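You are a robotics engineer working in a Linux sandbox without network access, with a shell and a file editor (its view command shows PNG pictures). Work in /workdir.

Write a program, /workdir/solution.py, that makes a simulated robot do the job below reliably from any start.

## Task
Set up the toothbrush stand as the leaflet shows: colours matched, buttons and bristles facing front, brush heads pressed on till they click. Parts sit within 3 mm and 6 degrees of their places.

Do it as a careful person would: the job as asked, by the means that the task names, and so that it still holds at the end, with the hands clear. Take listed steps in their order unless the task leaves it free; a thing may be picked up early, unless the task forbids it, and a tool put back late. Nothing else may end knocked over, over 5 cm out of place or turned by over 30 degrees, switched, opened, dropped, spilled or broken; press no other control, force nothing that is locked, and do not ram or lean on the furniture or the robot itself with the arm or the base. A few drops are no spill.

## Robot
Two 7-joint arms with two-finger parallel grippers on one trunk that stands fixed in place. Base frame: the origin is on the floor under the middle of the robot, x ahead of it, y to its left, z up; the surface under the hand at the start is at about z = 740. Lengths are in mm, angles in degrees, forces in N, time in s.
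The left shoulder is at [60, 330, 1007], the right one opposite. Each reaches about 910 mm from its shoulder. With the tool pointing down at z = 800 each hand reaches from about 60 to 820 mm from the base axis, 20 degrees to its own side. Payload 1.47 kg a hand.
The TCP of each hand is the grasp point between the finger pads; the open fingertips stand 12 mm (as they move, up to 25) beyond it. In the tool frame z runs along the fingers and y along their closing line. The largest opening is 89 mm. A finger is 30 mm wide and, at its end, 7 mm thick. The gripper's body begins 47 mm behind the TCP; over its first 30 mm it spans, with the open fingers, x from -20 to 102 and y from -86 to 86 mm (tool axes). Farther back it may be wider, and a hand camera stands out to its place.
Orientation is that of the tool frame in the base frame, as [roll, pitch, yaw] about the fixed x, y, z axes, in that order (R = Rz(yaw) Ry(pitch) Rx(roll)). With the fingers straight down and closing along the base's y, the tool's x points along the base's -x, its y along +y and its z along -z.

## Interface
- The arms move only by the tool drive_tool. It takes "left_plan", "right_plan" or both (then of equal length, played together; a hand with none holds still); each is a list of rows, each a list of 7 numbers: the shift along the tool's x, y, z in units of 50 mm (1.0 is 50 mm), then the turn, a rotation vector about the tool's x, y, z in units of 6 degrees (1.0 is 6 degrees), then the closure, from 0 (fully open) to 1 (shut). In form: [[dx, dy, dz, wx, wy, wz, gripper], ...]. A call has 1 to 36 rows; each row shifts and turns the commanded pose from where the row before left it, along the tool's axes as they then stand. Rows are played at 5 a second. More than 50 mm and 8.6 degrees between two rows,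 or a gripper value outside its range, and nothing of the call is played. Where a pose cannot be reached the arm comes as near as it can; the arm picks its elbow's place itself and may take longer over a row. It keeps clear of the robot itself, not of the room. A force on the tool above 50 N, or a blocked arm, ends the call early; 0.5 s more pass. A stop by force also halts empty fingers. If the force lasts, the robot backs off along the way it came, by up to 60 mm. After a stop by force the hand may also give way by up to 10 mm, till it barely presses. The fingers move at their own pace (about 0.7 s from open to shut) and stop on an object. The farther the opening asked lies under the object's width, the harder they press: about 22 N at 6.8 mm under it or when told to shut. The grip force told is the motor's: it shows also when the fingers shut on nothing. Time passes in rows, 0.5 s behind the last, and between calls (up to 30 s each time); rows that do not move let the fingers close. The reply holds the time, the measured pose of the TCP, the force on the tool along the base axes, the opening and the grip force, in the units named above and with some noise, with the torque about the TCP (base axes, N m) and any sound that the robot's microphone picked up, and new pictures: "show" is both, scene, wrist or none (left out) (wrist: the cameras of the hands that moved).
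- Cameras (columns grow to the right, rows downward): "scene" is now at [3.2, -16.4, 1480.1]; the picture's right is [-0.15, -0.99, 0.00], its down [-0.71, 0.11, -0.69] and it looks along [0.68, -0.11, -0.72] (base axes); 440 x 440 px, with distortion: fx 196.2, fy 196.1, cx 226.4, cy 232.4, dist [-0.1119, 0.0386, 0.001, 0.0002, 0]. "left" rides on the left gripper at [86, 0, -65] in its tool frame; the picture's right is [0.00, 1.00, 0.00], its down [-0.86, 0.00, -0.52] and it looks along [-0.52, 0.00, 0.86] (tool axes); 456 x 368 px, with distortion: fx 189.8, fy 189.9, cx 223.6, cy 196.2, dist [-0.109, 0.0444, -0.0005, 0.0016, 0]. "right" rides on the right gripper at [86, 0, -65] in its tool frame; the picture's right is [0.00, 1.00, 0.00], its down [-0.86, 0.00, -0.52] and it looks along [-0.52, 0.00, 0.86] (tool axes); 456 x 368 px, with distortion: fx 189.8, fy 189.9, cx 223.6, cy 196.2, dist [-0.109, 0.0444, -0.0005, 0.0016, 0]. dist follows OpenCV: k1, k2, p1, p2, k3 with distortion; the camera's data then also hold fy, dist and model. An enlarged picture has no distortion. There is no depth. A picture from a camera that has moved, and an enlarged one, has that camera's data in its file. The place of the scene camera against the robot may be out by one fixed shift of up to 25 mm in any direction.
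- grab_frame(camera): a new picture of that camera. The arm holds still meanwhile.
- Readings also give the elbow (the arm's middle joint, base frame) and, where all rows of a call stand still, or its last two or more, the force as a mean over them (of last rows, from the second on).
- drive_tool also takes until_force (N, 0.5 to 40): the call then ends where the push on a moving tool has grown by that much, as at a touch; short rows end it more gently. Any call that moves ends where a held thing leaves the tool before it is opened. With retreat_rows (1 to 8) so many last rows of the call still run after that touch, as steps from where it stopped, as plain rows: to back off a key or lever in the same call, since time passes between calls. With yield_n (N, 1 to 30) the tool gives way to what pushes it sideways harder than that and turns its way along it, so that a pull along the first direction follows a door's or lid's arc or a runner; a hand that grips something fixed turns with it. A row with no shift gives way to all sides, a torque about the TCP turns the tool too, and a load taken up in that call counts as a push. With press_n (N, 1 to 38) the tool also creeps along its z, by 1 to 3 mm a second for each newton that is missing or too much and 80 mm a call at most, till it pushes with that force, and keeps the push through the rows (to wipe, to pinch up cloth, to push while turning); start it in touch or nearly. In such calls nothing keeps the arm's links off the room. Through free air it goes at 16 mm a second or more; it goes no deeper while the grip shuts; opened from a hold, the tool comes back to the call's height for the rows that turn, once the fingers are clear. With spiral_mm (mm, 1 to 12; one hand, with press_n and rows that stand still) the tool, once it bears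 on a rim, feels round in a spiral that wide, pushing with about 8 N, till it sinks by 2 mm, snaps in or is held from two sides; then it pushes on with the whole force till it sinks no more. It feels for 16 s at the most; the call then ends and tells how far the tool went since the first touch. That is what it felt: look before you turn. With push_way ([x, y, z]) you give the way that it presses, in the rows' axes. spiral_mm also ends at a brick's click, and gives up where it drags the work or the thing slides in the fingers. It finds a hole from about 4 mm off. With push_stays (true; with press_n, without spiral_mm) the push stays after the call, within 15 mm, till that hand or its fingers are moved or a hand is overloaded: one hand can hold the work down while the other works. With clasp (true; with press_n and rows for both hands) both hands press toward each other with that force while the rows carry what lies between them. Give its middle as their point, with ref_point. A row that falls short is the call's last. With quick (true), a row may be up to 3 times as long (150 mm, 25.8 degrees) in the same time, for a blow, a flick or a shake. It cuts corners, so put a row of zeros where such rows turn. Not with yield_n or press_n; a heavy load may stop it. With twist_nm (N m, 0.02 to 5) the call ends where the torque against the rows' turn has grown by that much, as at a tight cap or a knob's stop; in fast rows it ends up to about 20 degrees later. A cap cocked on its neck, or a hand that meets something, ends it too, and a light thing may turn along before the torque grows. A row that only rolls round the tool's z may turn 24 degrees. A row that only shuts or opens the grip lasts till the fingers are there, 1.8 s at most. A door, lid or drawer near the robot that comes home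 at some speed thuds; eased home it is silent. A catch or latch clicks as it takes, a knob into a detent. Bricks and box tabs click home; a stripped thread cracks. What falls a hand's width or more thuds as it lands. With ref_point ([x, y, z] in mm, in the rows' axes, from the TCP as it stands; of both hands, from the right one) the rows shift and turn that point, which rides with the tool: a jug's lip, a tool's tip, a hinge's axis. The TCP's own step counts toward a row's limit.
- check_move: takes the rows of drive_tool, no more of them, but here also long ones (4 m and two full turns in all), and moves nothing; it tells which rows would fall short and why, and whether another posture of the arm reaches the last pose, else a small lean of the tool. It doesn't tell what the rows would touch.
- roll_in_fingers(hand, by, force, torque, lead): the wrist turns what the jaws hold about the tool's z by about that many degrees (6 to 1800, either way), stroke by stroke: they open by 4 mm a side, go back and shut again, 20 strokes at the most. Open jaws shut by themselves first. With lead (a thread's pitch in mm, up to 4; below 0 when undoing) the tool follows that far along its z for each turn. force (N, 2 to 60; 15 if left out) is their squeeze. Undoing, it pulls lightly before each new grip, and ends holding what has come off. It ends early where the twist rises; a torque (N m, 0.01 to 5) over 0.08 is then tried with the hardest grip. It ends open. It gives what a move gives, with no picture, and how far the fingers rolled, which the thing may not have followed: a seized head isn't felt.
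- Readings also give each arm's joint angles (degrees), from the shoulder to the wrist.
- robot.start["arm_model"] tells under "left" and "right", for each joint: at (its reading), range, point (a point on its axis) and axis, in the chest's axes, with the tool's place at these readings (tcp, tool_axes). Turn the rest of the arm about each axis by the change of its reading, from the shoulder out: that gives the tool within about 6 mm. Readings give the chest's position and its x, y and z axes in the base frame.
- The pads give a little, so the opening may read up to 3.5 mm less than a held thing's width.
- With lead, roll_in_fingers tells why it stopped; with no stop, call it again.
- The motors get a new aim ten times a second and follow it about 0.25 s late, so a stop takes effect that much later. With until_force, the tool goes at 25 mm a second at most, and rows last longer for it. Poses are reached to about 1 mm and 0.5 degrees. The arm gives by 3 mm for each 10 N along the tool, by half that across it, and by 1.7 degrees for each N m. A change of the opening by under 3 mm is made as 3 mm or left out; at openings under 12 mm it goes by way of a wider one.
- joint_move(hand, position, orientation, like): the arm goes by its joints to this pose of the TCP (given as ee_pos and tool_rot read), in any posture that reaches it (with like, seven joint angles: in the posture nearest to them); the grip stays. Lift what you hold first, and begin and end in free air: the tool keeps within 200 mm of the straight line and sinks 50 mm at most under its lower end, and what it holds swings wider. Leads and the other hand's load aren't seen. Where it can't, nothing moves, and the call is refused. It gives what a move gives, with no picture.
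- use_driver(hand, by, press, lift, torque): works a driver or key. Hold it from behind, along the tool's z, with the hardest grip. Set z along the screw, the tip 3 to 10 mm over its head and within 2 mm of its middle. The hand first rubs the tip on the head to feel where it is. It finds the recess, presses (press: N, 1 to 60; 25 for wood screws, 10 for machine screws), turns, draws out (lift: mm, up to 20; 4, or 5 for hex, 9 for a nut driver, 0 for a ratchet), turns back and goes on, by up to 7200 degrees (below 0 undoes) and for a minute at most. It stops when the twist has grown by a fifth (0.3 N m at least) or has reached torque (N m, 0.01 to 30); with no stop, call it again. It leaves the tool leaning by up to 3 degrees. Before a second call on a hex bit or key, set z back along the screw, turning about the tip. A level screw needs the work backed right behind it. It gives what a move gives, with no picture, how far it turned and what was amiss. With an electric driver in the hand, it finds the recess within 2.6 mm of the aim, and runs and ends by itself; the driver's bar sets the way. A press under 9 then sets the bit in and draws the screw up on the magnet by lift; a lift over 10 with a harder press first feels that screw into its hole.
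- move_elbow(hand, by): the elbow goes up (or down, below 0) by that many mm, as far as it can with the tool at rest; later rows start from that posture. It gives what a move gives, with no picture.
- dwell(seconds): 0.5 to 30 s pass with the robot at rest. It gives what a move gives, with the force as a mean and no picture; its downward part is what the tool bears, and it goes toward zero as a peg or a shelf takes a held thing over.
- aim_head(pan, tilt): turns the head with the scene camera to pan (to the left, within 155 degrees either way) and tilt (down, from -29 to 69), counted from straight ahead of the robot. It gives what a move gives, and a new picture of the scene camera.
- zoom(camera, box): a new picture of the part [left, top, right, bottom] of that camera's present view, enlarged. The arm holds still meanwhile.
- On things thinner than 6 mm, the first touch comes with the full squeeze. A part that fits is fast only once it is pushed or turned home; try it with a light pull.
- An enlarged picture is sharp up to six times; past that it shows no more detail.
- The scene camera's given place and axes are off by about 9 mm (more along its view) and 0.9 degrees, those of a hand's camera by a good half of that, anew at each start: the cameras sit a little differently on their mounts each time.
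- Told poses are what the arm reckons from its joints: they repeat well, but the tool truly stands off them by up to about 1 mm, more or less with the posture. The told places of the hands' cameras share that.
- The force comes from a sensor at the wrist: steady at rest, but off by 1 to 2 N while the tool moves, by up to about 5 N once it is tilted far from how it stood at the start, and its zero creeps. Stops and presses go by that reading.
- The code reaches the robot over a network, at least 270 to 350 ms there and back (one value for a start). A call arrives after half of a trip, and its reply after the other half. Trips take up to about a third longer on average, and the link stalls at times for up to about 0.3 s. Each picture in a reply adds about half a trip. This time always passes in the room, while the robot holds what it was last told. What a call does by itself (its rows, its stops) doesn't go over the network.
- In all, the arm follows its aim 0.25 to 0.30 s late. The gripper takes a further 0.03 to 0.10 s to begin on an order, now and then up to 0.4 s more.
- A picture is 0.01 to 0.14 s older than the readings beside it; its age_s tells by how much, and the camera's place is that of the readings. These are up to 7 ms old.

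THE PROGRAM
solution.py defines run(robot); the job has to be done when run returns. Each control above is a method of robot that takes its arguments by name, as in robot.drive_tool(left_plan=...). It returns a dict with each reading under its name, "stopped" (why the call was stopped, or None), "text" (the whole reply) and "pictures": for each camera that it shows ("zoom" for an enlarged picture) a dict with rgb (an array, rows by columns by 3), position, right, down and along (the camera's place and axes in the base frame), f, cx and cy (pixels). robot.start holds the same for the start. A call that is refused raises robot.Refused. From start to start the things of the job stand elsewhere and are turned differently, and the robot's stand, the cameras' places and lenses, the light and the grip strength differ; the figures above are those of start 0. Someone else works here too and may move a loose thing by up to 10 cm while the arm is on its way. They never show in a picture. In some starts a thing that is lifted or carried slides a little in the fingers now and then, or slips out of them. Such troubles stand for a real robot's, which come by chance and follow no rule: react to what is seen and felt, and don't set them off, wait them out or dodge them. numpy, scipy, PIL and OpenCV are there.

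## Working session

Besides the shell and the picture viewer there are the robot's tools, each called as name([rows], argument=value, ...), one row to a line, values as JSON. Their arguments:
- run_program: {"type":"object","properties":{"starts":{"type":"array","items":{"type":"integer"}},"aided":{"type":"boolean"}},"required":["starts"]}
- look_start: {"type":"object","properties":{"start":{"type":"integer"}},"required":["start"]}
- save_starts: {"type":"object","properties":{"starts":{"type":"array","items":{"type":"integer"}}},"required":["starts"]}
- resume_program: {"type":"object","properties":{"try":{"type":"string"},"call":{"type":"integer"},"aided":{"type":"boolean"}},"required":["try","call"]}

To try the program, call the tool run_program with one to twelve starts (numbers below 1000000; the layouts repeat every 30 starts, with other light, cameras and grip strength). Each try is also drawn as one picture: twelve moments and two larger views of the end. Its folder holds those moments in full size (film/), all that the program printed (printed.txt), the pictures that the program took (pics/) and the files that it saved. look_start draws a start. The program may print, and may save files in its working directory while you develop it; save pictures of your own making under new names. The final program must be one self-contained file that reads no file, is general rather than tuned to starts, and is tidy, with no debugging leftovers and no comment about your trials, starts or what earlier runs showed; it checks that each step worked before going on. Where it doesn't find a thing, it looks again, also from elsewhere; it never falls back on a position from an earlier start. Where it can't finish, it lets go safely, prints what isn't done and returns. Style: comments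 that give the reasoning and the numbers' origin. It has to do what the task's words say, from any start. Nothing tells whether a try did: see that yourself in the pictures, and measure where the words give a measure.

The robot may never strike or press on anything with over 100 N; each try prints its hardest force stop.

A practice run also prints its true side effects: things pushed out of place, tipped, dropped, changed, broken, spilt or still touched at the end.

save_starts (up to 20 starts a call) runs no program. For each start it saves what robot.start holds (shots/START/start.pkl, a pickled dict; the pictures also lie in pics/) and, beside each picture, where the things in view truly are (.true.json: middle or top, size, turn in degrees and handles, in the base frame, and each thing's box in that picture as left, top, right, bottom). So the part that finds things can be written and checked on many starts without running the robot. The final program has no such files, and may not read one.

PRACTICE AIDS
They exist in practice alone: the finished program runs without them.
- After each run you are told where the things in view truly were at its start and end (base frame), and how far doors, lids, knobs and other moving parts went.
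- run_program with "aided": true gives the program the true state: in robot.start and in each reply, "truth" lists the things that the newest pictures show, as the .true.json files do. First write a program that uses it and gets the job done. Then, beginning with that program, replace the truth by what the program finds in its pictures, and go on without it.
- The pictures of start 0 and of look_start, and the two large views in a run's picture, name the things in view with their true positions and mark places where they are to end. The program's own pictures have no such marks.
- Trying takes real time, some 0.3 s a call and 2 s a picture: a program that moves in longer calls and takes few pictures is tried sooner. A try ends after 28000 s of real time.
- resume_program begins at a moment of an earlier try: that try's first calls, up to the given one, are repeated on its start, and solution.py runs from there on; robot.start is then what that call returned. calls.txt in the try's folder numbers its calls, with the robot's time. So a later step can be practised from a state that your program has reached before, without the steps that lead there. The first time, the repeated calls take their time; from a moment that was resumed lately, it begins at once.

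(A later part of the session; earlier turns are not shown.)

```bash
cd /workdir; cat src/g_find.py src/i_run.py src/d_vision.py
```

```text
# ---------------------------------------------------------------- the scene: finding the parts

SOCKETS = [box(None, (-2000, 2000), (-2000, 2000), (700, RIMS))], np.eye(4)
KINDS = "standing", "fallen", "propped"          # of resting poses, the likeliest first


def apart(a, b, point=(0, 0, 0)):
    """How far a point moves between two poses, and by how much they differ in turn."""
    return norm(carry(a, point) - carry(b, point)), norm(rotation_of(inverse(a) @ b))


class Finder(Scene):
    def screens(self, part, pose):
        """What can hide the part in that pose."""
        standing = part.socketed and lean_of(pose) < UPRIGHT and TABLE + 1.5 < pose[2, 3] < RIMS - 5
        return self.others(part) + [SOCKETS] * int(standing)

    def way(self, part):
        return self.stand[:3, :3] @ part.way

    def short_of_seat(self, part, pose):
        """How far the part has yet to go in, or inf if it is not in line with its seat."""
        off = self.seat(part)[:3, 3] - pose[:3, 3]
        along = off @ self.way(part)
        return along if norm(np.cross(off, self.way(part))) < 3.5 and along > -8 and lean_of(pose) < 8 else np.inf

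    def has_entered(self, part, pose):
        return self.short_of_seat(part, pose) < part.travel - 2

    def is_seated(self, part):
        return part.latched or (part.sure and self.short_of_seat(part, part.pose) < part.proud)

    def heading_error(self, part, pose):
        return wrap(yaw_of(pose) - yaw_of(self.stand), part.alike) if part.period else 0.0

    def at_home(self, part):
        return self.is_seated(part) and abs(self.heading_error(part, part.pose)) < part.askew

    def measure(self, part, pose, views, reach=4.0, rise=2.0, tipped=False):
        """Fits a part near a pose, with the freedom that its support leaves it."""
        spin = 0.01 if not part.period else 4.0 if part.done else 10.0
        pieces, about, seat = part.pieces, pose, self.seat(part)
        if lean_of(pose) > UPRIGHT:
            spreads, about = (4, 4, rise, 6, 6, spin), placed_at(pose, carry(pose, part.middle))
        elif not self.has_entered(part, pose):                       # on a level surface
            spreads = (4, 4, rise, *[6 if tipped or lean_of(pose) > 1 else 0.05] * 2, spin)
        elif isinstance(part, Pan):                                  # in its slot only the tab shows
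            pose = about = shift(*-self.short_of_seat(part, pose) * self.way(part)) @ seat
            pieces, spreads = pieces[1:], (4, 0.5, 0.3, 0.05, 0.05, 0.3)
        else:                                                        # a seat keeps it upright
            z = pose[2, 3] if pose[2, 3] > seat[2, 3] + part.proud else seat[2, 3]
            pose = about = shift(*seat[:2, 3], z) @ turn(z=yaw_of(pose))
            spreads = (part.play, part.play, 3, 0.2, 0.2, spin)
        return fit(pieces, pose, views, spreads, reach, self.screens(part, pose), about)

    def confirm(self, part, views, reach=4.0):
        pose, found = self.measure(part, part.pose, views, reach)
        # In its seat a part is expected, and it borders on things of its own colour.
        seen = found > (0.42 if self.has_entered(part, pose) else part.seen)
        if seen:
            part.pose, part.found = pose, found
        part.sure = seen or part.latched
        return part.sure

    def seek(self, part, views, centre, radius, kind):
        """Searches the views around a point for the part in one kind of resting pose. The freer
        the kind, the more easily it fits by chance, so the more it must gain on an earlier find."""
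        slack, gain = {"standing": (2.0, 0.0), "fallen": (2.0, 0.05), "propped": (4.0, 0.12)}[kind]
        places = level_grid(*[(middle - radius, middle + radius) for middle in centre[:2]], slack)
        local = carry(inverse(self.stand), places)
        on_stand = (np.abs(local[:, 0] - 34) < 64) & (np.abs(local[:, 1]) < 115)
        levels = [((TABLE + TRAY) / 2, places[~on_stand]), (STAND_TOP, places[on_stand])]
        if isinstance(part, Ring):
            levels.append((PEDESTAL, places[~on_stand]))
        starts = [part.pose if kind == "propped" and part.pose is not None else self.seat(part)]
        for z, spots in levels:
            rests = [shift(z=z) @ rest for rest in getattr(part, kind)()]
            if len(spots) and rests:
                ranked = search(part.pieces, part.keys, rests, spots, views, self.screens(part, rests[0]), slack)
                starts += [pose for pose in ranked[:40] if self.is_free(part, pose)][:int(2 * slack)]
        best = part.found + gain if part.sure else part.seen
        for start in starts:
            if kind == "propped":
                start = self.measure(part, start, views, reach=3 * slack, rise=slack, tipped=True)[0]
            pose, found = self.measure(part, start, views)
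            if found > best and self.is_free(part, pose):
                best = part.found = found
                part.pose, part.sure, part.faced = pose, True, False

    def is_free(self, part, pose):
        """Whether no other part is known to take up that room."""
        middle = carry(pose, part.cloud).mean(0, keepdims=True)
        return all(self.room(other.pieces, other.pose, middle) > 0
                   for other in self.placed((part, part.host, part.base)))

    def seat(self, part, stand=None):
        """The part's place: on its host where that stands now, or else on the stand."""
        stand = self.stand if stand is None else stand
        if part.host is None or not part.host.done:
            return stand @ part.home
        return part.host.pose @ inverse(part.host.home) @ part.home

    def survey(self, x, y, again=0):
        """Looks at the table around a point of the stand's frame from three sides, other
        ones each time it is asked again, and brings the loose parts' places up to date."""
        centre = carry(self.stand, (x, y, 0))
        arm = self.arms[int(centre[1] > 0)]
        corners = [centre + (i * 140, j * 140, z - STAND_TOP) for i in (-1, 1) for j in (-1, 1) for z in (TABLE, 790)]
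        views = [self.observe(arm, corners, 330, (yaw + 45 * again) * arm.sign, margin=0)
                 for yaw in (20, 110, 200)]
        self.take_stock(views, centre)

    def take_stock(self, views, centre):
        loose = [part for part in self.parts if not part.done]
        for part in loose:
            if part.sure and np.abs(part.pose[:2, 3] - centre[:2]).max() < 150 and not self.confirm(part, views):
                part.upset = True
        # Tall parts first: once known, they explain what they hide of the others.
        missing = sorted((part for part in loose if not part.sure), key=lambda part: -part.height)
        for kind in KINDS:
            for part in missing:
                if not part.sure and (part.upset or kind == "standing"):
                    self.seek(part, views, centre, 200, kind)
                    self.face(part, views)

    def face(self, part, views):
        if part.sure and lean_of(part.pose) < UPRIGHT:
            part.faced |= part.face(views, self.screens(part, part.pose))

    def ground(self, part, view):
        """One view leaves the distance vague, so the part is put on the level it stands on
        and fitted there. The colour around its foot tells the tray from the table."""
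        bottom = self.lowest(part.pieces, part.pose)
        foot = carry(part.pose, part.cloud)
        foot = foot[foot[:, 2] < bottom + 4]
        outward = foot - foot.mean(0)
        around = foot + 6 * outward / (norm(outward)[:, None] + 1e-6)
        pixels = view.pixels(around)
        pixels = pixels[view.shows(pixels) & ~view.hidden(around, self.others())]
        on_table = len(pixels) and sample(view.likeness("tray"), pixels).mean() < 0.3
        levels = [TABLE] if on_table else [TRAY] + [PEDESTAL] * isinstance(part, Ring)
        level = min(levels + [STAND_TOP], key=lambda z: abs(z - bottom))
        if abs(level - bottom) < 6 and not self.has_entered(part, part.pose):
            part.pose = self.measure(part, shift(z=level - bottom) @ part.pose, [view], reach=3.0, rise=0.1)[0]

    def close_look(self, part):
        """Looks at one part obliquely, from two sides, to settle what a survey left open."""
        points = carry(part.pose, part.points)
        arm = self.arms[int(points[0, 1] > 0)]
        heading = heading_of(part.pose)
        views = [self.observe(arm, points, 150 + part.height / 2, heading + yaw, 15, 20) for yaw in (0, 180)]
        if part.upset or not self.confirm(part, views):
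            part.sure = False
            for kind in KINDS:
                if not part.sure or part.found < 0.88:
                    self.seek(part, views, points.mean(0), 30, kind)
            if part.sure:
                part.end_up(views, self.screens(part, part.pose))
        self.face(part, views)
        if not (part.sure and self.confirm(part, views)):
            raise Setback("it is no longer where it was")
        part.upset, part.faced = False, lean_of(part.pose) < UPRIGHT

    def check(self, part):
        """Looks at a part on the stand again, and from a second side if it seems out of place."""
        before, views = part.pose, []
        points = carry(before, part.pieces[1].points if isinstance(part, Pan) else part.points)
        arm = self.busy_arm()
        for yaw in (0, 40 * arm.sign):
            heading = yaw_of(self.stand) + part.shown + yaw
            views.append(self.observe(arm, points, 150 + part.height / 2, heading, slant=15))
            part.pose = before
            if self.confirm(part, views) and isinstance(part, Handle):
                self.face(part, views)
                self.confirm(part, views)
            if self.at_home(part):
                break

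    def all_in_place(self, arm, centre):
        """Whether the loose parts around a point still stand where they were last seen."""
        near = [part for part in self.placed() if not part.done and norm(part.pose[:2, 3] - centre[:2]) < 170]
        view = arm.look(np.vstack([carry(part.pose, part.points) for part in near]), 8)
        for part in near:
            outline = Outline(part.pieces, part.pose, view, self.screens(part, part.pose))
            if len(outline.points) > 0.6 * outline.whole and self.measure(part, part.pose, [view], 3.0)[1] < 0.4:
                return False
        return True

    def survey_near(self, point, again=0):
        self.survey(*np.clip(carry(inverse(self.stand), point)[:2], (-90, -480), (20, 480)), again)

    def find(self, part):
        """Surveys first where the part was last, then ever farther from there."""
        areas = [(-10, 290), (-10, -290), (-70, 0), (-100, 480), (-100, -480), (170, 420), (170, -420)]
        last = carry(self.stand, (-10, 290 * part.side, 0)) if part.pose is None else part.pose[:3, 3]
        areas.sort(key=lambda area: norm(carry(self.stand, (*area, 0))[:2] - last[:2]))
        for again in range(2):
            for area in [None] + areas:
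                try:
                    self.survey(*area, again) if area else self.survey_near(last, again)
                except Setback:
                    continue
                if part.sure:
                    return
                part.upset = True
        raise Lost("it is nowhere to be seen")
def run(robot):
    job = Job(robot)
    if any(job.attempt("getting ready", job.prepare) for _ in range(3)):
        for _ in range(3):
            job.work()
            for part in job.parts:
                job.review(part)
            if all(part.done for part in job.parts):
                break
        job.recover()
        for arm in job.arms:
            job.attempt("parking", job.straighten, arm)
    undone = [part.name for part in job.parts if not part.done]
    print("Not done: " + ", ".join(undone) if undone else "The toothbrush stand is set up.")

# ---------------------------------------------------------------- vision

# Each colour's hue, the half width of its hues, and the saturations between which it comes
# to count, once the stand is rendered white. The table's saturation stays under 0.2. The
# trays' is about 0.4, at a hue that the beaker shares.
COLOURS = {"pink": (332, 28, 0.16, 0.26), "blue": (221, 14, 0.2, 0.32), "green": (126, 27, 0.17, 0.28),
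           "teal": (176, 15, 0.2, 0.32), "purple": (284, 26, 0.15, 0.28), "orange": (21, 8, 0.38, 0.68),
           "red": (6, 12, 0.35, 0.5), "tray": (26, 10, 0.16, 0.26)}


def sample(image, pixels):
    pixels = np.asarray(pixels, np.float32)
    flat = pixels.reshape(-1, 1, 2)
    # cv2.remap takes under 32768 rows at a time.
    out = [cv2.remap(image, flat[k:k + 30000], None, cv2.INTER_LINEAR, borderMode=cv2.BORDER_REPLICATE)
           for k in range(0, len(flat), 30000)]
    return np.concatenate(out).reshape(pixels.shape[:-1] + image.shape[2:])


class View:
    """A picture of a hand's camera, with the place it was taken from."""

    def __init__(self, picture, arm):
        self.arm, self.tool = arm, arm.tool.copy()
        self.fingers = hand_pieces(round(arm.opening))[:5]           # with their links and the palm
        self.f, self.centre = picture["f"], np.array([picture["cx"], picture["cy"]])
        u, _, vt = np.linalg.svd(np.array([picture[k] for k in ("right", "down", "along")]).T)
        self.told = shift(*picture["position"])
        self.told[:3, :3] = u @ vt
        self.told = arm.bias @ self.told
        self.rgb = cv2.GaussianBlur((picture["rgb"] / arm.white / 255).astype(np.float32), (0, 0), 0.8)
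        self.size = np.array(self.rgb.shape[1::-1])
        self.tone = np.log(self.rgb + 0.1)       # so that edges count alike in light and shade
        self.hsv = cv2.cvtColor(self.rgb, cv2.COLOR_RGB2HSV)
        self.maps = {}

    @property
    def camera(self):
        return self.told @ self.arm.mount

    def likeness(self, colour):
        """For each pixel, from 0 to 1, how much it looks like the colour."""
        if colour not in self.maps:
            hue, saturation, value = np.moveaxis(self.hsv, 2, 0)
            if colour == "any":
                like = np.full_like(hue, 0.5)
            elif colour in ("pale", "white"):        # white plastic, in light or shade
                like = ramp(saturation, 0.5, 0.35) * ramp(value, 0.1, 0.2)
            elif colour == "dark":
                like = ramp(value, 0.45, 0.3)
            elif colour == "bright":     # lit white: much more blue light than table or tray
                blue = self.rgb[..., 2]
                like = self.likeness("pale") * ramp(blue / np.median(blue), 1.1, 1.5)
            elif colour == "near red":   # within 14 mm of red, at the distance of a survey
                like = cv2.dilate(self.likeness("red"), np.ones((int(28 * self.f / 330),) * 2))
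            else:
                middle, spread, faint, full = COLOURS[colour]
                like = ramp(np.abs(wrap(hue - middle)), spread + 8, spread) * ramp(saturation, faint, full)
                like *= ramp(value, 0.05, 0.1)
            self.maps[colour] = like.astype(np.float32)
        return self.maps[colour]

    def pixels(self, points, pose=None):
        """Where points appear; pose takes them to the camera, by default from the base."""
        seen = carry(inverse(self.camera) if pose is None else pose, points)
        return seen[..., :2] / np.maximum(seen[..., 2:], 1) * self.f + self.centre

    def shows(self, pixels, border=3):
        return ((pixels > border) & (pixels < self.size - 1 - border)).all(-1)

    def hidden(self, points, others):
        """Whether the fingers or other things lie between the camera and the points."""
        out = np.zeros(len(points), bool)
        for pieces, pose in [(self.fingers, self.tool)] + list(others):
            local = inverse(pose)
            eye = carry(local, self.camera[:3, 3])
            rays = carry(local, points) - eye
            for piece in pieces:
                out |= piece.entry(eye, rays) < 0.995
        return out

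    def contrast(self, pixels, step, colours):
        """How well an outline at these pixels parts its colours from what is a step beyond."""
        inner, outer = pixels - step, pixels + step
        strength = norm(sample(self.tone, inner) - sample(self.tone, outer))
        return strength / (strength + 0.15) * self.colour_fit(inner, outer, colours)

    def colour_fit(self, inner, outer, colours):
        out = np.zeros(inner.shape[:-1])
        for colour in set(colours):
            like, own = self.likeness(colour), colours == colour
            if colour == "pale":         # the table is pale too, but darker
                same = ramp((sample(self.tone, inner[own]) - sample(self.tone, outer[own]))[..., 2], 0.1, 0)
            else:
                same = sample(like, outer[own])
            out[own] = (0.1 + 0.9 * sample(like, inner[own])) * (1 - 0.6 * same)
        return out


class Outline:
    """The points of a shape that make its visible edges in a view, with the edges' outward
    normals in the picture, their colours and the pixels per mm there."""

    def __init__(self, pieces, pose, view, others=(), pitch=1.5):
        local = inverse(view.camera) @ pose
        points, normals, colours = [np.zeros((0, 3))], [np.zeros((0, 2))], []
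        for piece in pieces:
            if not piece.colour or carry(local, piece.points)[:, 2].min() < 10:
                continue
            flat = view.pixels(piece.points, local).astype(np.float32)
            loop = cv2.convexHull(flat, returnPoints=False)[:, 0]
            loop = np.append(loop, loop[0])
            sides = np.diff(flat[loop], axis=0)
            run = np.append(0, np.cumsum(norm(sides)))
            gap = max(3.0, pitch * view.f / carry(local, piece.middle)[2])
            at = np.arange(gap / 2, run[-1], gap)
            side = sides[np.searchsorted(run, at) - 1]
            points.append(np.stack([np.interp(at, run, axis) for axis in piece.points[loop].T], 1))
            normals.append(side[:, ::-1] * [1, -1] / norm(side)[:, None])
            colours += [piece.colour] * len(at)
        points, normals, colours = np.vstack(points), np.vstack(normals), np.array(colours, object)

        # An edge shows unless, just outside it, the shape is nearer or has the same colour.
        depth = carry(local, points)[:, 2]
        eye = inverse(local)[:3, 3]
        rays = points + 0.4 * normals @ local[:2, :3] - eye
        entries = np.array([piece.entry(eye, rays) for piece in pieces])
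        beyond = np.array([piece.colour for piece in pieces], object)[entries.argmin(0)]
        first = entries.min(0)
        keep = np.isinf(first) | ((first > 1 - 1.0 / depth) & (beyond != colours))
        self.whole = keep.sum()
        keep &= view.shows(view.pixels(points, local))
        keep &= ~view.hidden(carry(pose, points + 0.8 * normals @ local[:2, :3]), others)
        self.points, self.normals, self.colours = points[keep], normals[keep], colours[keep]
        self.scale = view.f / depth[keep]
        self.local, self.view = local, view

    def edges(self, reach):
        """The four likeliest edges within reach of each point: offsets in mm and scores."""
        view, count = self.view, len(self.points)
        span = np.ceil(min(reach * self.scale.max(), 60) + 3)
        steps = np.arange(-span, span + 0.1, 0.5)
        pixels = view.pixels(self.points, self.local)[:, None]
        normals = self.normals[:, None]
        line = pixels + steps[:, None] * normals
        tangent = normals[..., ::-1] * [1, -1]
        # Edges lie where the light itself, not its logarithm, changes fastest.
        profile = sum(sample(view.rgb, line + k * tangent) for k in (-1.5, 0, 1.5)) / 3
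        slope = norm(gaussian_filter1d(profile, 1.6, axis=1, order=1, mode="nearest"))
        before, here, after = slope[:, :-2], slope[:, 1:-1], slope[:, 2:]
        peaks = (here > before) & (here >= after) & view.shows(line[:, 1:-1], 1)
        score = peaks * view.contrast(line[:, 1:-1], 2.5 * normals, self.colours)
        score *= here / (here + 0.004)
        offset = steps[1:-1] + 0.25 * (before - after) / np.minimum(before - 2 * here + after, -1e-9)
        best = np.arange(count)[:, None], np.argsort(-score, axis=1)[:, :4]
        return np.where(peaks, offset, 0)[best] / self.scale[:, None], score[best]


def adjust(pieces, views, place, spreads, reach, others=(), pitch=1.5, worth=15):
    """Finds the parameters for which the shape's outline lies on the pictures' edges.
    place(parameters, view) is the shape's pose as that view's camera has it; the spreads
    say how far each parameter may be from zero. Edges first attract from `reach` mm away,
    then from ever nearer. Neighbouring points err alike, so a view counts as only `worth`
    of them. Also returns the share of the outline that has found an edge."""
    spreads = np.array(spreads, float)
    values = np.zeros(len(spreads))
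    found = 0.0
    for pull in np.geomspace(reach, 0.35, max(2, int(np.log2(reach / 0.35) + 1.5))):
        slopes, offsets, scores, blurs, whole = [], [], [], [], 0
        for view in views:
            outline = Outline(pieces, place(values, view), view, others, pitch)
            whole += outline.whole
            if len(outline.points) < 4:
                continue
            to_camera = inverse(view.camera)
            start = view.pixels(outline.points, outline.local)
            moved = [view.pixels(outline.points, to_camera @ place(values + 0.01 * unit, view)) - start
                     for unit in np.eye(len(values))]
            slopes.append((np.array(moved) * outline.normals).sum(-1).T / 0.01 / outline.scale[:, None])
            offset, score = outline.edges(2.5 * pull)
            offsets.append(offset)
            scores.append(score)
            blurs.append(0.6 / outline.scale)
        if not slopes:
            return values, 0.0
        slope, offset, score, blur = map(np.concatenate, (slopes, offsets, scores, blurs))
        change = np.zeros(len(values))
        width = np.hypot(pull, blur)
        for _ in range(6):
            share = score * np.exp(-0.5 * ((offset - (slope @ change)[:, None]) / width[:, None]) ** 2)
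            total = share.sum(1)
            target = (share * offset).sum(1) / (total + 1e-9)
            weight = total / (total + 0.1) / width ** 2 * min(1, worth * len(slopes) / len(slope))
            change = np.linalg.solve((slope.T * weight) @ slope + np.diag(spreads ** -2.0),
                                     (slope.T * weight) @ target - values / spreads ** 2)
        values = values + change
        near = np.abs(offset - (slope @ change)[:, None]) < 1.5 * width[:, None]
        found = ramp((score * near).max(1), 0.06, 0.2).sum() / max(len(score), 0.25 * whole, 15)
    return values, found


def fit(pieces, pose, views, spreads, reach, others=(), about=None):
    """The pose near a guess that fits the views, and how well. The spreads are along and
    about the axes of the frame `about`, by default level ones through the shape's origin."""
    about = shift(*pose[:3, 3]) if about is None else about
    rest = inverse(about) @ pose
    values, found = adjust(pieces, views, lambda six, _: about @ nudge(six) @ rest, spreads, reach, others)
    return about @ nudge(values) @ rest, found


def match(pieces, pose, offsets, views, slack, others=()):
    """How well the outline fits the views, to within `slack` mm, at each offset from a pose."""
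    total, count, whole = np.zeros(len(offsets)), 0, 0
    for view in views:
        outline = Outline(pieces, pose, view, others, pitch=2 * slack)
        whole += outline.whole
        if len(outline.points):
            pixels = view.pixels(carry(pose, outline.points)[:, None] + offsets)
            step = (outline.normals * np.maximum(slack * outline.scale, 1.5)[:, None])[:, None]
            total += (view.contrast(pixels, step, outline.colours) * view.shows(pixels)).sum(0)
            count += len(pixels)
    return total / max(count, 0.4 * whole, 1)


def level_grid(xs, ys, pitch):
    xs, ys = (np.arange(low, high + pitch / 2, pitch) for low, high in (xs, ys))
    return np.stack(np.meshgrid(xs, ys, [0.0]), -1).reshape(-1, 3)


def showing(colour, points, views, others):
    """Whether points have a colour in at least half of the views that see them."""
    votes = np.array([view.shows(pixels) & (sample(view.likeness(colour), pixels) > 0.3)
                      for view in views for pixels in [view.pixels(points)]])
    some = np.flatnonzero(votes.any(0))
    seen = np.array([view.shows(view.pixels(points[some])) & ~view.hidden(points[some], others) for view in views])
    return some[(votes[:, some] & seen).sum(0) >= np.maximum(seen.sum(0) / 2, 1)]


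def search(pieces, keys, rests, places, views, others=(), slack=2.0):
    """Candidate poses of a shape, best first. Each resting pose is tried at each of the
    level places where its key points, (colour, point) pairs, show their colours."""
    results, by_height = [], {}
    for rest in rests:
        x, y, z = carry(rest, keys[0][1])
        if round(z) not in by_height:
            by_height[round(z)] = places[showing(keys[0][0], places + z * UP, views, others)]
        left = by_height[round(z)] - [x, y, 0]
        for colour, point in keys[1:]:
            if len(left):
                left = left[showing(colour, left + carry(rest, point), views, others)]
        # The outline hardly changes within a cell, so it is worked out once for each.
        cells, index = np.unique(np.round(left / 50), axis=0, return_inverse=True)
        for k in range(len(cells)):
            group = left[index.ravel() == k]
            middle = group.mean(0)
            scores = match(pieces, shift(*middle) @ rest, group - middle, views, slack, others)
            results.append((scores.max(), shift(*group[scores.argmax()]) @ rest))
    return [pose for _, pose in sorted(results, key=lambda result: -result[0])]
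```

```bash
cd /workdir; cat dev/lg.py dev/rec.py dev/drop.py dev/t20.py dev/show.py; ls runs | tail -12; ls runs/023_start6 | head
```

```text
"""lg.py RUN regex_start [n lines] [drop regex]: condensed log"""
import sys,glob,re
f=glob.glob(f'/workdir/runs/{sys.argv[1]}*/log.txt')[0]
L=open(f).read().split('\n')
k=int(sys.argv[5]) if len(sys.argv)>5 else 0
i=[i for i,l in enumerate(L) if re.search(sys.argv[2],l)][k]
drop=sys.argv[4] if len(sys.argv)>4 and sys.argv[4] else r'^\s*# \d+ t [\d.]+ (drive|joint) . \d+  \[[^\]]*\] F \[[^\]]*\] w [\d.]+\s*$|> (at_home|confirm|ground|in_hand|all_in|plan|seek|push_home|insert|aim_at|pick|release|approach)|< (ground|all_in|approach True|plan|pick|aim_at|push_home True)'
out=[]
for l in L[i:]:
    if re.search(drop,l): continue
    l=re.sub(r'pose \[[^\]]*\] ','',l); l=re.sub(r'\s+',' ',l.strip()).replace('[ ','[').replace("'until_force': ",'uf').replace("handle's brush ",'')
    out.append(l[:150])
    if len(out)>=int(sys.argv[3]): break
print('\n'.join(out))
import pickle as _pickle, time as _time, traceback as _tb, copy as _copy, re as _re
np.set_printoptions(suppress=True,linewidth=200,precision=2)
_VIEWS=[]; _STATES=[]; _LOG=open('log.txt','w'); _G=dict(n=0,depth=0,truth=[],t=0,job=None)
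def L(*a): print('  '*_G['depth']+' '.join(str(x) for x in a),file=_LOG,flush=True)
import builtins as _bi
def print(*a,**k):
    if 'file' in k: return _bi.print(*a,**k)
    L('PRINT',*a)
    if str(a[0]).startswith(('Not done','The tooth')): _bi.print(*a)
def six(p): return None if p is None else np.r_[p[:3,3],rotation_of(p)]
def _state():
    j=_G['job']
    return dict(stand=j.stand,parts=[(p.pose,p.sure,p.faced,p.done,p.upset,p.found,p.latched) for p in j.parts],arms=[(a.mount,a.bias,j.parts.index(a.load) if a.load else None,a.held,a.tool,a.aim,a.opening,a.centring,a.offset.copy(),a.white.copy()) for a in j.arms])
_oldinit=View.__init__
def _init(self,picture,arm):
    _oldinit(self,picture,arm); self.n=len(_VIEWS)
    _VIEWS.append(dict(pic={**picture,'rgb':cv2.imencode('.png',picture['rgb'])[1]},side=arm.side,tool=arm.tool.copy(),opening=arm.opening,mount=arm.mount.copy(),bias=arm.bias,white=arm.white.copy(),state=_state(),truth=_G['truth'],call=_G['n']))
    L('view',self.n,'call',_G['n'])
View.__init__=_init
def _save(**kw):
    j=_G['job']; _pickle.dump(dict(views=_VIEWS,mounts={a.side:a.mount for a in j.arms},stand=j.stand,final=_state(),states=_STATES,**kw),open('rec.pkl','wb'))
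class _Proxy:
    def __init__(s,r): s.r=r; s.start=r.start; s.Refused=r.Refused
    def __getattr__(s,name):
        def call(**kw):
            _G['n']+=1
            if _G['n']>_G.get('calls',1400): raise RuntimeError('too many calls')
            out=getattr(s.r,name)(**kw)
            _G['t']=out.get('t',_G['t'])
            if out.get('truth'):
                t=out['truth']; _G['truth']=t['things'] if isinstance(t,dict) else t
            if name=='check_move':
                if 'fall short' in out['text']: L('#',_G['n'],'check:',out['text'][:200].replace('\n',' | '))
            elif name!='zoom':
                side=kw.get('hand') or ('left' if 'left_plan' in kw else 'right')
                opts={k:v for k,v in kw.items() if k in('until_force','press_n','spiral_mm')}
                extra=[l for l in out['text'].split('\n') if not _re.match(r'(t:|left_|right_|left joints|right joints|chest|head pan|stopped|truth|$)',l)]
                L('#',_G['n'],'t',_G['t'],name[:5],side[0],len(kw.get(side+'_plan',[])),opts or '',np.array(out[side+'_ee_pos']),'F',np.array(out[side+'_force']),'w',out[side+'_gripper_width'],_re.sub(r'\(\w+ hand\): the force on the tool changed.*|; the commanded.*','',out['stopped'] or ''),' | '.join(extra)[:300])
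            return out
        return call
_NAMES={'pan':'drip pan','tube':'paste tube','timer':'sand timer','beaker':'beaker','handle':'toothbrush handle','ring':'name ring','head':'brush head','hood':'bristle hood'}
def _true(part,pose):
    if pose is None or not _G['truth']: return ''
    key=_NAMES[type(part).__name__.lower()]; c=carry(pose,part.middle)
    ts=[t for t in _G['truth'] if key in t['name'] and 'centre' in t]
    if not ts: return 'true: -'
    t=min(ts,key=lambda t:norm(np.array(t['centre'])-c))
    return 'mine-true %s dyaw %.1f tilt %s'%(c-t['centre'],wrap(yaw_of(pose)-t['yaw']-90),t['tilt'])
def _fmt(x):
    if isinstance(x,np.ndarray) and x.shape==(4,4): return str(six(x))
    if isinstance(x,Part): return x.name
    if isinstance(x,Arm): return x.side
    if isinstance(x,View): return 'v%d'%x.n
    if isinstance(x,(list,tuple)): return '('+','.join(_fmt(y) for y in x[:5])+')'
    if isinstance(x,float): return '%.2f'%x
    return str(x)[:60]
def _trace(name,args=True,after=None):
    old=getattr(Job,name)
    def new(self,*a,**k):
        L('>',name,*([_fmt(x) for x in a] if args else [_fmt(x) for x in a if isinstance(x,(Part,Arm))])); _G['depth']+=1; t0=_time.process_time()
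        try: out=old(self,*a,**k)
        except Exception as e:
            _G['depth']-=1; L('<',name,'RAISED',repr(e)); raise
        _G['depth']-=1; dt=_time.process_time()-t0
        extra=after(self,*a) if after else ''
        if out is not None or extra or dt>3: L('<',name,_fmt(out),extra,'cpu %.1f'%dt if dt>1 else '')
        return out
    setattr(Job,name,new)
def _pp(self,part,*a,**k):
    return '' if part.pose is None else 'pose %s yaw %.1f f%.2f %s'%(six(part.pose),yaw_of(part.pose),part.found*part.sure,_true(part,part.pose))
def _rel(self,part,*a):
    return '' if part.pose is None else 'off seat %s | off home %s'%(six(inverse(self.seat(part))@part.pose),six(inverse(self.stand@part.home)@part.pose))
for _n,_a,_f in (('install',1,None),('find',1,None),('survey',1,None),('seek',0,_pp),('confirm',0,_pp),('approach',0,None),('pick',0,lambda s,arm,*a:'held %s'%six(arm.held)),
        ('in_hand',0,lambda s,arm,v,*a:'held %s %s'%(six(arm.held),_true(arm.load,v.tool@arm.held))),('aim_at_seat',0,None),('insert',0,None),('click',0,None),('release',0,None),('at_home',0,_rel),('plan',0,None),
        ('calibrate',1,lambda s,arm:'mount %s bias %s stand %s centring %.2f'%(six(arm.mount),six(arm.bias),six(s.stand),arm.centring[1,3])),('rescue',0,None),('shove',0,None),('plan_shift',1,None),('put_aside',0,None),('check',0,None),('review',0,None),('twist',0,None),('push_home',0,None),('recover',0,None),('inspect',0,None),('close_look',0,None),('all_in_place',0,None),('ground',0,_pp),('set_down',0,None),('straighten',0,None),('look_at_stand',0,lambda s,arm:str(six(s.stand)))):
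    if hasattr(Job,_n): _trace(_n,_a,_f)
_oldfit=fit
def fit(*a,**k):
    pose,found=_oldfit(*a,**k); _G['found']=found
    if _G.get('fits'): L('fit',six(inverse(a[1])@pose),'%.2f'%found)
    return pose,found
def _loud(name):
    old=getattr(Job,name)
    def new(self,*a,**k):
        was=_G.get('fits'); _G['fits']=1
        try: return old(self,*a,**k)
        finally: _G['fits']=was
    setattr(Job,name,new)
_loud('aim_at_seat'); _loud('confirm')
_oldjob=Job.__init__
def _jinit(self,robot): _G['job']=self; _oldjob(self,_Proxy(robot))
Job.__init__=_jinit
_oldinstall=Job.install
def _install(self,part):
    if part.done: return True
    _STATES.append((part.name,_G['n'],_state(),[(a.closure,{k:v for k,v in a.lens.items() if k!='rgb'}) for a in self.arms])); return _oldinstall(self,part)
Job.install=_install
_oldsurvey=Job.survey
def _survey(self,*a):
    _G['surveys']=_G.get('surveys',0)+1
    if _G['surveys']>_G.get('max',36): raise RuntimeError('too many surveys')
    return _oldsurvey(self,*a)
Job.survey=_survey
def _verdict(robot):
    t=robot.grab_frame(camera='scene').get('truth')
    if not t: return
    T=[x for x in (t['things'] if isinstance(t,dict) else t) if 'centre' in x]; j=_G['job']
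    W={'Pan':(-10,0,753),'Tube':(64,86,826),'Timer':(64,26,806),'Beaker':(64,-54,819),'Handle':(0,0,840),'Ring':(0,0,895.5),'Head':(-2,0,934),'Hood':(-4,0,960.5)}
    rows=[]
    for p in j.parts:
        k=type(p).__name__; w=np.array(W[k],float); w[1]+=HANDLE_HOLES.get(p.name.split()[0],0); w=carry(j.stand,w-(0,0,781))
        ts=[x for x in T if _NAMES[k.lower()] in x['name']]
        if not ts: rows.append((p,None,None)); continue
        x=min(ts,key=lambda x:norm(x['centre']-w)); rows.append((p,x['centre']-w,x))
    off=np.median([r[1] for r in rows if r[1] is not None and norm(r[1])<8] or [np.zeros(3)],0)*(1,1,0); bad=[]
    for p,e,x in rows:
        if e is None: bad.append(p.name+' unseen'); continue
        yaw=wrap(x['yaw']+90-yaw_of(j.stand),p.alike) if p.period else 0
        if norm(e-off)>2.4 or abs(yaw)>4.5 or x['tilt']>4.5: bad.append('%s %s yaw %.0f tilt %s'%(p.name,np.round(e-off),yaw,x['tilt']))
    L('VERDICT','; '.join(bad) or 'OK')
_oldrun=globals().get('run')
def run(robot):
    try: _oldrun(robot)
    except Exception as e: _bi.print(repr(e)); L(_tb.format_exc())
    try: _verdict(robot)
    except Exception as e: L('verdict failed',repr(e))
    _save(); L('cpu',_time.process_time(),'t',_G['t'])
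_G['calls']=1400; _G['max']=36
_oldtravel=Job.travel
def _travel(self,arm,goal):
    p=arm.load
    if p and not hasattr(p,'tested'):
        p.tested=True
        rng=np.random.default_rng([int(abs(self.robot.start['right_ee_pos'][0])*10),self.parts.index(p),_SEED])
        if rng.random()<_RATES[type(p).__name__] and _G.get('drops',0)<_MOST:
            _G['drops']=_G.get('drops',0)+1; _G['drop']=int(2+rng.random()**1.5*26)
    try: return _oldtravel(self,arm,goal)
    finally: _G['drop']=None
Job.travel=_travel
_olddrive=Arm.drive
def _drive(self,rows,**o):
    k=_G.get('drop')
    if k is not None and self.load and len(rows)>3:
        k=min(k,len(rows)-3); _G['drop']=None; L('DEV DROP',self.load.name,'row',k,'of',len(rows))
        rows=[list(r) for r in rows[:k+3]]
        for r in rows[k:k+2]: r[6]=max(0,1-(self.opening+8)/FULL_OPENING)
        rows+=[[0.0]*6+[1.0]]*4
    return _olddrive(self,rows,**o)
Arm.drive=_drive
_SEED=2; _MOST=4
_RATES=dict(Pan=.3,Tube=.35,Timer=.3,Beaker=.3,Handle=.15,Ring=.2,Head=.25,Hood=.25)
from plansim import *
def desc(job,p,c):
    if not c: return 'NONE'
    arm,g,goal=c[:3]; pick=p.pose@g
    return '%s grasp z%.0f yaw %.0f tilt %.0f goal %s lean %.0f %s'%(arm.side,carry(g,(0,0,12))[2],yaw_of(pick),180-lean_of(pick),np.round(carry(inverse(job.stand)@goal,p.middle)),lean_of(goal),np.round(c[3:]))
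def state(run,name,k):
    d=pickle.load(open(f'/workdir/runs/{run}/rec.pkl','rb')); job=setup(4)
    restore(job,[s for s in d['states'] if name in s[0]][k][2]); return job
if __name__=='__main__':
  for run,name,k,who in (('020_start5','pink handle',1,5),('020_start12','beaker',0,2),('020_start12','sand timer',1,2)):
    job=state(run,name,k); p=job.parts[who]; print(p.name,np.round(carry(inverse(job.stand)@p.pose,[(0,0,0),(0,0,p.height)])).tolist())
    t=time.time(); print(' rescue',desc(job,p,job.plan_rescue(p)),'%.1f'%(time.time()-t))
    t=time.time(); print(' shove',desc(job,p,job.plan_shove(p)),'%.1f'%(time.time()-t))
from lib import *
a=sys.argv; show(a[1],[int(x) for x in a[2].split(',')],int(a[3]) if len(a)>3 else 2,int(a[4]) if len(a)>4 else 700,{'0':False,'1':True,'2':'after'}[a[5] if len(a)>5 else '1'])
021_start5
022_start5
023_start11
023_start13
023_start30
023_start35
023_start4
023_start42
023_start6
023_start7
023_start8
023_start9
calls.txt
film
film.png
log.txt
pics
printed.txt
rec.pkl
solution.py
```

```bash
cd /workdir/dev; python3 lg.py 023_start4 'install sand timer' 75 '^\s*# \d+ t [\d.]+ (drive|joint) . \d+  \[[^\]]*\] F \[[^\]]*\] w [\d.]+\s*$|> (at_home|confirm|ground|in_hand|all_in|plan|seek|push_home|insert|aim_at|pick|release|approach)|< (all_in|approach True|plan|push_home)'
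```

```text
> install sand timer
< at_home False off seat [-77.42 -326.08 -20.21 0.01 0. 0.02] | off home [-77.42 -326.08 -20.21 0.01 0. 0.02]
view 27 call 111
view 28 call 114
fit [-0.47 0.35 0.76 0. -0. -0. ] 1.00
< confirm True yaw 0.0 f1.00 mine-true [-0.7 0.72 -0.42] dyaw -102.0 tilt 0
< ground None yaw 0.0 f1.00 mine-true [-0.69 0.42 -0. ] dyaw -102.0 tilt 0
# 117 t 224.5 drive r 8 {uf4} [463.1 -285.1 836.1] F [-0.1 0.1 0.1] w 38.0
< pick None held [0.08 0.26 91.84 126.94 -127.23 -0. ]
DEV DROP sand timer row 15 of 23
PRINT sand timer: the held thing left the tool
> recover
> find sand timer
> survey 18.59 25.40 0
view 29 call 126
view 30 call 129
view 31 call 132
< seek None yaw -0.0 f0.79 mine-true [-0.11 -0.04 -0.18] dyaw -133.0 tilt 0
> close_look sand timer
view 32 call 136
view 33 call 139
< seek None yaw -0.0 f0.72 mine-true [-0.03 0.16 -0.05] dyaw -133.0 tilt 0
< seek None yaw -0.0 f0.72 mine-true [-0.03 0.16 -0.05] dyaw -133.0 tilt 0
< seek None yaw -0.0 f0.72 mine-true [-0.03 0.16 -0.05] dyaw -133.0 tilt 0 cpu 1.3
fit [0. -0. -0. -0. -0. -0.] 0.72
< confirm True yaw -0.0 f0.72 mine-true [-0.03 0.16 -0.05] dyaw -133.0 tilt 0
< at_home False off seat [-52.31 -59.29 17.95 0. 0. 0.02] | off home [-52.31 -59.29 17.95 0. 0. 0.02]
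view 34 call 143
view 35 call 146
fit [0. -0.09 -0.1 -0. -0. -0. ] 0.71
< confirm True yaw -0.0 f0.71 mine-true [-0.03 0.07 -0.15] dyaw -133.0 tilt 0
< ground None yaw -0.0 f0.71 mine-true [0.02 0.17 -0. ] dyaw -133.0 tilt 0
# 149 t 286.1 drive r 8 {uf4} [487.4 -18.6 873.7] F [0.4 0.2 0.2] w 38.0
< pick None held [0.23 -0.38 92.4 -155.62 -89.97 -0.23]
view 36 call 153
fit [-0.24 -0.16 0.53 -0.06 0.16 0. ] 0.68
fit [-0.27 -0.2 5.45 -0.06 0.16 0. ] 0.69
fit [-0.3 -0.23 10.38 -0.07 0.16 0. ] 0.69
fit [-0.02 0.02 -1.51 -0. 0.01 0. ] 0.14
fit [-1.65 -3.12 2.65 -2.5 1.38 0. ] 0.50
fit [-0.24 -0.28 2.34 0. 0.08 0. ] 0.53
fit [-2.36 -4.07 10.08 -3.52 2.04 -0.01] 0.52
fit [-1.74 -3.03 9.92 -1.22 0.71 -0. ] 0.58
< in_hand True held [-0.04 -0.51 91.87 -155.59 -89.95 -0.5 ] mine-true [0.36 0.45 0.57] dyaw -133.0 tilt 1
fit [0.33 0.09 -0.03 0. -0. -0.03] 1.00
< aim_at_seat [540.43 41.41 854.85 155.58 89.95 0.5 ]
# 157 t 300.9 drive r 23 {uf4.0} [539.9 41.3 856. ] F [0.1 0. 0.5] w 23.2 stopped in row 23
view 37 call 160
fit [0.5 -0.09 -0.64 0.01 0.14 -0. ] 0.93
< confirm True yaw -0.0 f0.93 mine-true [-0.09 0.32 -0.64] dyaw -134.0 tilt 0
< at_home True off seat [0.5 -0.09 -0.64 0.02 0.14 0.02] | off home [0.5 -0.09 -0.64 0.02 0.14 0.02]
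< install True cpu 4.3
> install beaker
< at_home False off seat [-16.86 -305.29 -37.95 0. 0. 0.02] | off home [-16.86 -305.29 -37.95 0. 0. 0.02]
view 38 call 164
view 39 call 167
fit [-0.22 0.1 1.05 -0. -0. -0. ] 0.98
< confirm True yaw -0.0 f0.98 mine-true [0.1 0.24 -0.37] dyaw 4.0 tilt 0
< ground None yaw -0.0 f0.98 mine-true [0.05 0.29 -0.49] dyaw 4.0 tilt 0
# 170 t 317.8 drive r 10 {uf4} [523. -343.8 811.7] F [0.2 0.1 0.1] w 69.9
< pick None held [0.52 -0.19 67.56 -166.21 68.73 0.27]
view 40 call 174
fit [-0.35 0.43 0.07 0.17 0.11 0. ] 0.93
< in_hand True held [-0.03 -0.25 67.49 -166.1 68.69 0.02] mine-true [0.78 0.24 -0.04] dyaw 4.0 tilt 0
fit [-0.23 -0.38 -0.01 -0. -0. -0.02] 0.84
< aim_at_seat [539.97 -38.91 848.49 178.22 -23.36 0.1 ]
# 178 t 333.8 drive r 14 {uf4.0} [539.7 -38.5 849. ] F [0.1 0.1 0.7] w 53.1 stopped in row 14
view 41 call 181
fit [-0.3 -0.28 0.11 -0.01 -0.04 -0. ] 0.90
< confirm True yaw 30.0 f0.90 mine-true [0.14 0.03 -0.38] dyaw 4.0 tilt 0
< at_home True off seat [-0.11 -0.39 0.11 0. -0.04 30.02] | off home [-0.11 -0.39 0.11 0. -0.04 30.02]
< install True
> install green handle
< at_home False off seat [89.52 441.43 -18.94 -0.01 -0. 34.98] | off home [89.52 441.43 -18.94 -0.01 -0. 34.98]
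view 42 call 186
```

```bash
cd /workdir/dev; sed -i "s|f=glob.glob(f'/workdir/runs/{sys.argv\[1\]}\*/log.txt')\[0\]|f=sorted(glob.glob(f'/workdir/runs/{sys.argv[1]}*/log.txt'),key=len)[0]|" lg.py; python3 lg.py 023_start4 'install sand timer' 75 '^\s*# \d+ t [\d.]+ (drive|joint) . \d+  \[[^\]]*\] F \[[^\]]*\] w [\d.]+\s*$|> (at_home|confirm|ground|in_hand|all_in|plan|seek|push_home|insert|aim_at|pick|release|approach)|< (all_in|approach True|plan|push_home)'
```

```text
> install sand timer
< at_home False off seat [-65.17 -287.66 -19.18 0. 0.01 -0.06] | off home [-65.17 -287.66 -19.18 0. 0.01 -0.06]
view 34 call 139
view 35 call 142
fit [0.28 -0.69 -0.09 0. 0. 0. ] 0.99
< confirm True yaw -0.0 f0.99 mine-true [0.95 -1.68 -0.25] dyaw 118.0 tilt 0
< ground None yaw -0.0 f0.99 mine-true [1.03 -1.52 -0. ] dyaw 118.0 tilt 0
# 145 t 262.5 drive r 8 {uf4} [424.6 -296.5 836.3] F [-0.3 0.2 0.1] w 37.6
< pick None held [-0.12 0.12 92.13 155.87 89.77 0.06]
view 36 call 149
fit [-0.03 -0.14 0.26 -0.06 -0.03 -0. ] 0.56
fit [-0.06 -0.19 5.16 -0.07 -0.02 -0. ] 0.56
fit [-0.16 -0.17 4.95 -0.07 0.06 -0. ] 0.22
fit [-0.07 -0.03 0.21 -0.02 0.01 -0. ] 0.24
fit [-2.1 -3.29 2.37 -2.63 1.61 -0.01] 0.50
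fit [2.56 3.94 2.48 3.16 -2.03 -0.01] 0.71
fit [-3.09 -5.27 4.62 -3.88 2.25 -0. ] 0.21
fit [1.81 2.48 2.95 1.92 -1.31 -0.01] 0.40
< in_hand True held [-5.6 0.36 91.59 153.82 88.6 5.64] mine-true [0.41 -3.36 0.17] dyaw 118.0 tilt 0
fit [0.15 0.12 -0.01 0. -0. 0.01] 0.98
< aim_at_seat [490.69 -11.48 854.75 -125.11 -124.77 -4.47]
# 153 t 276.2 drive r 23 {uf4.0} [490.3 -10.4 873. ] F [-0.1 0. 0.4] w 23.9 stopped in row 6
# 154 t 277.7 drive r 20 {uf4.0} [490.3 -10.4 873. ] F [-0.3 0. 0.5] w 23.9 stopped in row 3
view 37 call 156
fit [0.35 0.62 -0.1 0.58 -0.37 -0. ] 0.82
< in_hand True held [-4.9 0.36 91.74 154.12 88.77 4.7 ] mine-true [1.38 -3.29 -0.22] dyaw 117.8 tilt 4
fit [0.47 0.12 -0.02 0. -0. 0.03] 0.99
< aim_at_seat [491.06 -11.07 854.86 -125.62 -124.94 -3.7 ]
# 160 t 284.8 drive r 23 {uf4.0} [490.3 -10.2 873. ] F [0.2 -0.1 0.3] w 23.9 stopped in row 5
# 161 t 286.6 drive r 20 {uf4.0} [490.4 -10.4 873. ] F [0. 0. 0.6] w 23.9 stopped in row 5
# 166 t 293.4 drive r 23 {uf4.0} [490.2 -9. 873.2] F [-0.1 -0.1 0.4] w 23.9 stopped in row 6
# 167 t 294.9 drive r 21 {uf4.0} [490.3 -8.9 873.2] F [0.1 0.1 0.1] w 23.9 stopped in row 3
# 172 t 301.2 drive r 23 {uf4.0} [491.1 -9.5 873.2] F [0. 0.1 0.5] w 23.9 stopped in row 5
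# 173 t 302.7 drive r 21 {uf4.0} [491.2 -9.5 873.2] F [0. 0.2 0.3] w 23.9 stopped in row 3
# 178 t 309.2 drive r 23 {uf4.0} [489.1 -9.7 873.2] F [0. -0.1 0.1] w 23.9 stopped in row 6
# 179 t 310.9 drive r 21 {uf4.0} [489.2 -9.6 873.2] F [-0.3 -0.2 0.5] w 23.9 stopped in row 4
view 38 call 181
fit [-0. 0.25 -0.22 0.22 -0.06 -0. ] 0.79
< in_hand True held [-4.7 0.24 91.98 154.26 88.86 4.45] mine-true [1.31 -3.29 0.19] dyaw 117.6 tilt 4
fit [0.37 0.15 -0.03 0. -0. 0.04] 0.98
< aim_at_seat [490.99 -10.9 855.08 -125.98 -124.87 -3.53]
# 185 t 318.4 drive r 23 {uf4.0} [490.2 -11.3 873. ] F [-0.4 0. 0.6] w 23.9 stopped in row 7
# 186 t 320.0 drive r 20 {uf4.0} [490.3 -11.3 873. ] F [-0.2 0. 0.2] w 23.9 stopped in row 4
# 191 t 326.9 drive r 23 {uf4.0} [490.1 -8.3 873. ] F [-0.2 0.1 0.5] w 23.9 stopped in row 6
# 192 t 328.6 drive r 20 {uf4.0} [490.2 -8.2 873. ] F [-0.3 0. 0.4] w 23.9 stopped in row 4
# 197 t 335.3 drive r 23 {uf4.0} [491.1 -9.1 873.3] F [-0.3 0.1 0.6] w 23.9 stopped in row 7
# 198 t 337.1 drive r 21 {uf4.0} [491.2 -9. 873.3] F [-0.3 0. 0.4] w 23.9 stopped in row 5
# 203 t 343.8 drive r 23 {uf4.0} [488.7 -9.2 873.2] F [-0.2 0.1 0.3] w 23.9 stopped in row 6
# 204 t 345.4 drive r 20 {uf4.0} [488.8 -9.1 873.2] F [-0.2 0.1 0.6] w 23.9 stopped in row 4
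< insert RAISED Setback('it does not go in')
PRINT sand timer: it does not go in
> recover
> put_aside right
> set_down right
view 39 call 208
< in_hand True held [-0.46 0.19 92. 155.8 89.7 -0.05] mine-true [1.09 -1.54 0.07] dyaw 117.7 tilt 3
# 209 t 355.6 drive r 6 {uf4} [320.8 -34.1 841. ] F [0. 0.2 -0.2] w 23.9
# 210 t 358.6 drive r 36 {uf2.5} [320.7 -34.8 832.8] F [-0.5 -0.2 0.7] w 23.9 stopped in row 10
view 40 call 213
fit [0.13 0.06 -0.57 -0. -0. 0. ] 0.73
< confirm True yaw 29.7 f0.73 mine-true [1.02 -1.35 -0.58] dyaw 117.7 tilt 0
> look_at_stand right
view 41 call 217
< look_at_stand v41 [426.48 -36.6 781. -0. -0.01 0.07]
< at_home False off seat [-169.46 -25.64 -23.57 0. 0. 29.63] | off home [-169.46 -25.64 -23.57 0. 0. 29.63]
view 42 call 222
> straighten left
view 43 call 227
fit [-0.79 1.02 0.27 0. -0.01 -0. ] 0.72
< confirm True yaw 29.7 f0.72 mine-true [-0.18 -0.86 -0.31] dyaw 117.7 tilt 0
< ground None yaw 29.7 f0.72 mine-true [-0.05 -1.06 -0. ] dyaw 117.7 tilt 0
# 230 t 393.5 drive l 8 {uf4} [321.2 -35.1 831.7] F [-0.2 0. -0.3] w 38.0
< pick None held [-0.06 -0.16 91.3 127.36 -127.12 -0.35]
view 44 call 234
fit [0.31 -0.01 -0.41 -0. -0.16 -0. ] 0.68
```

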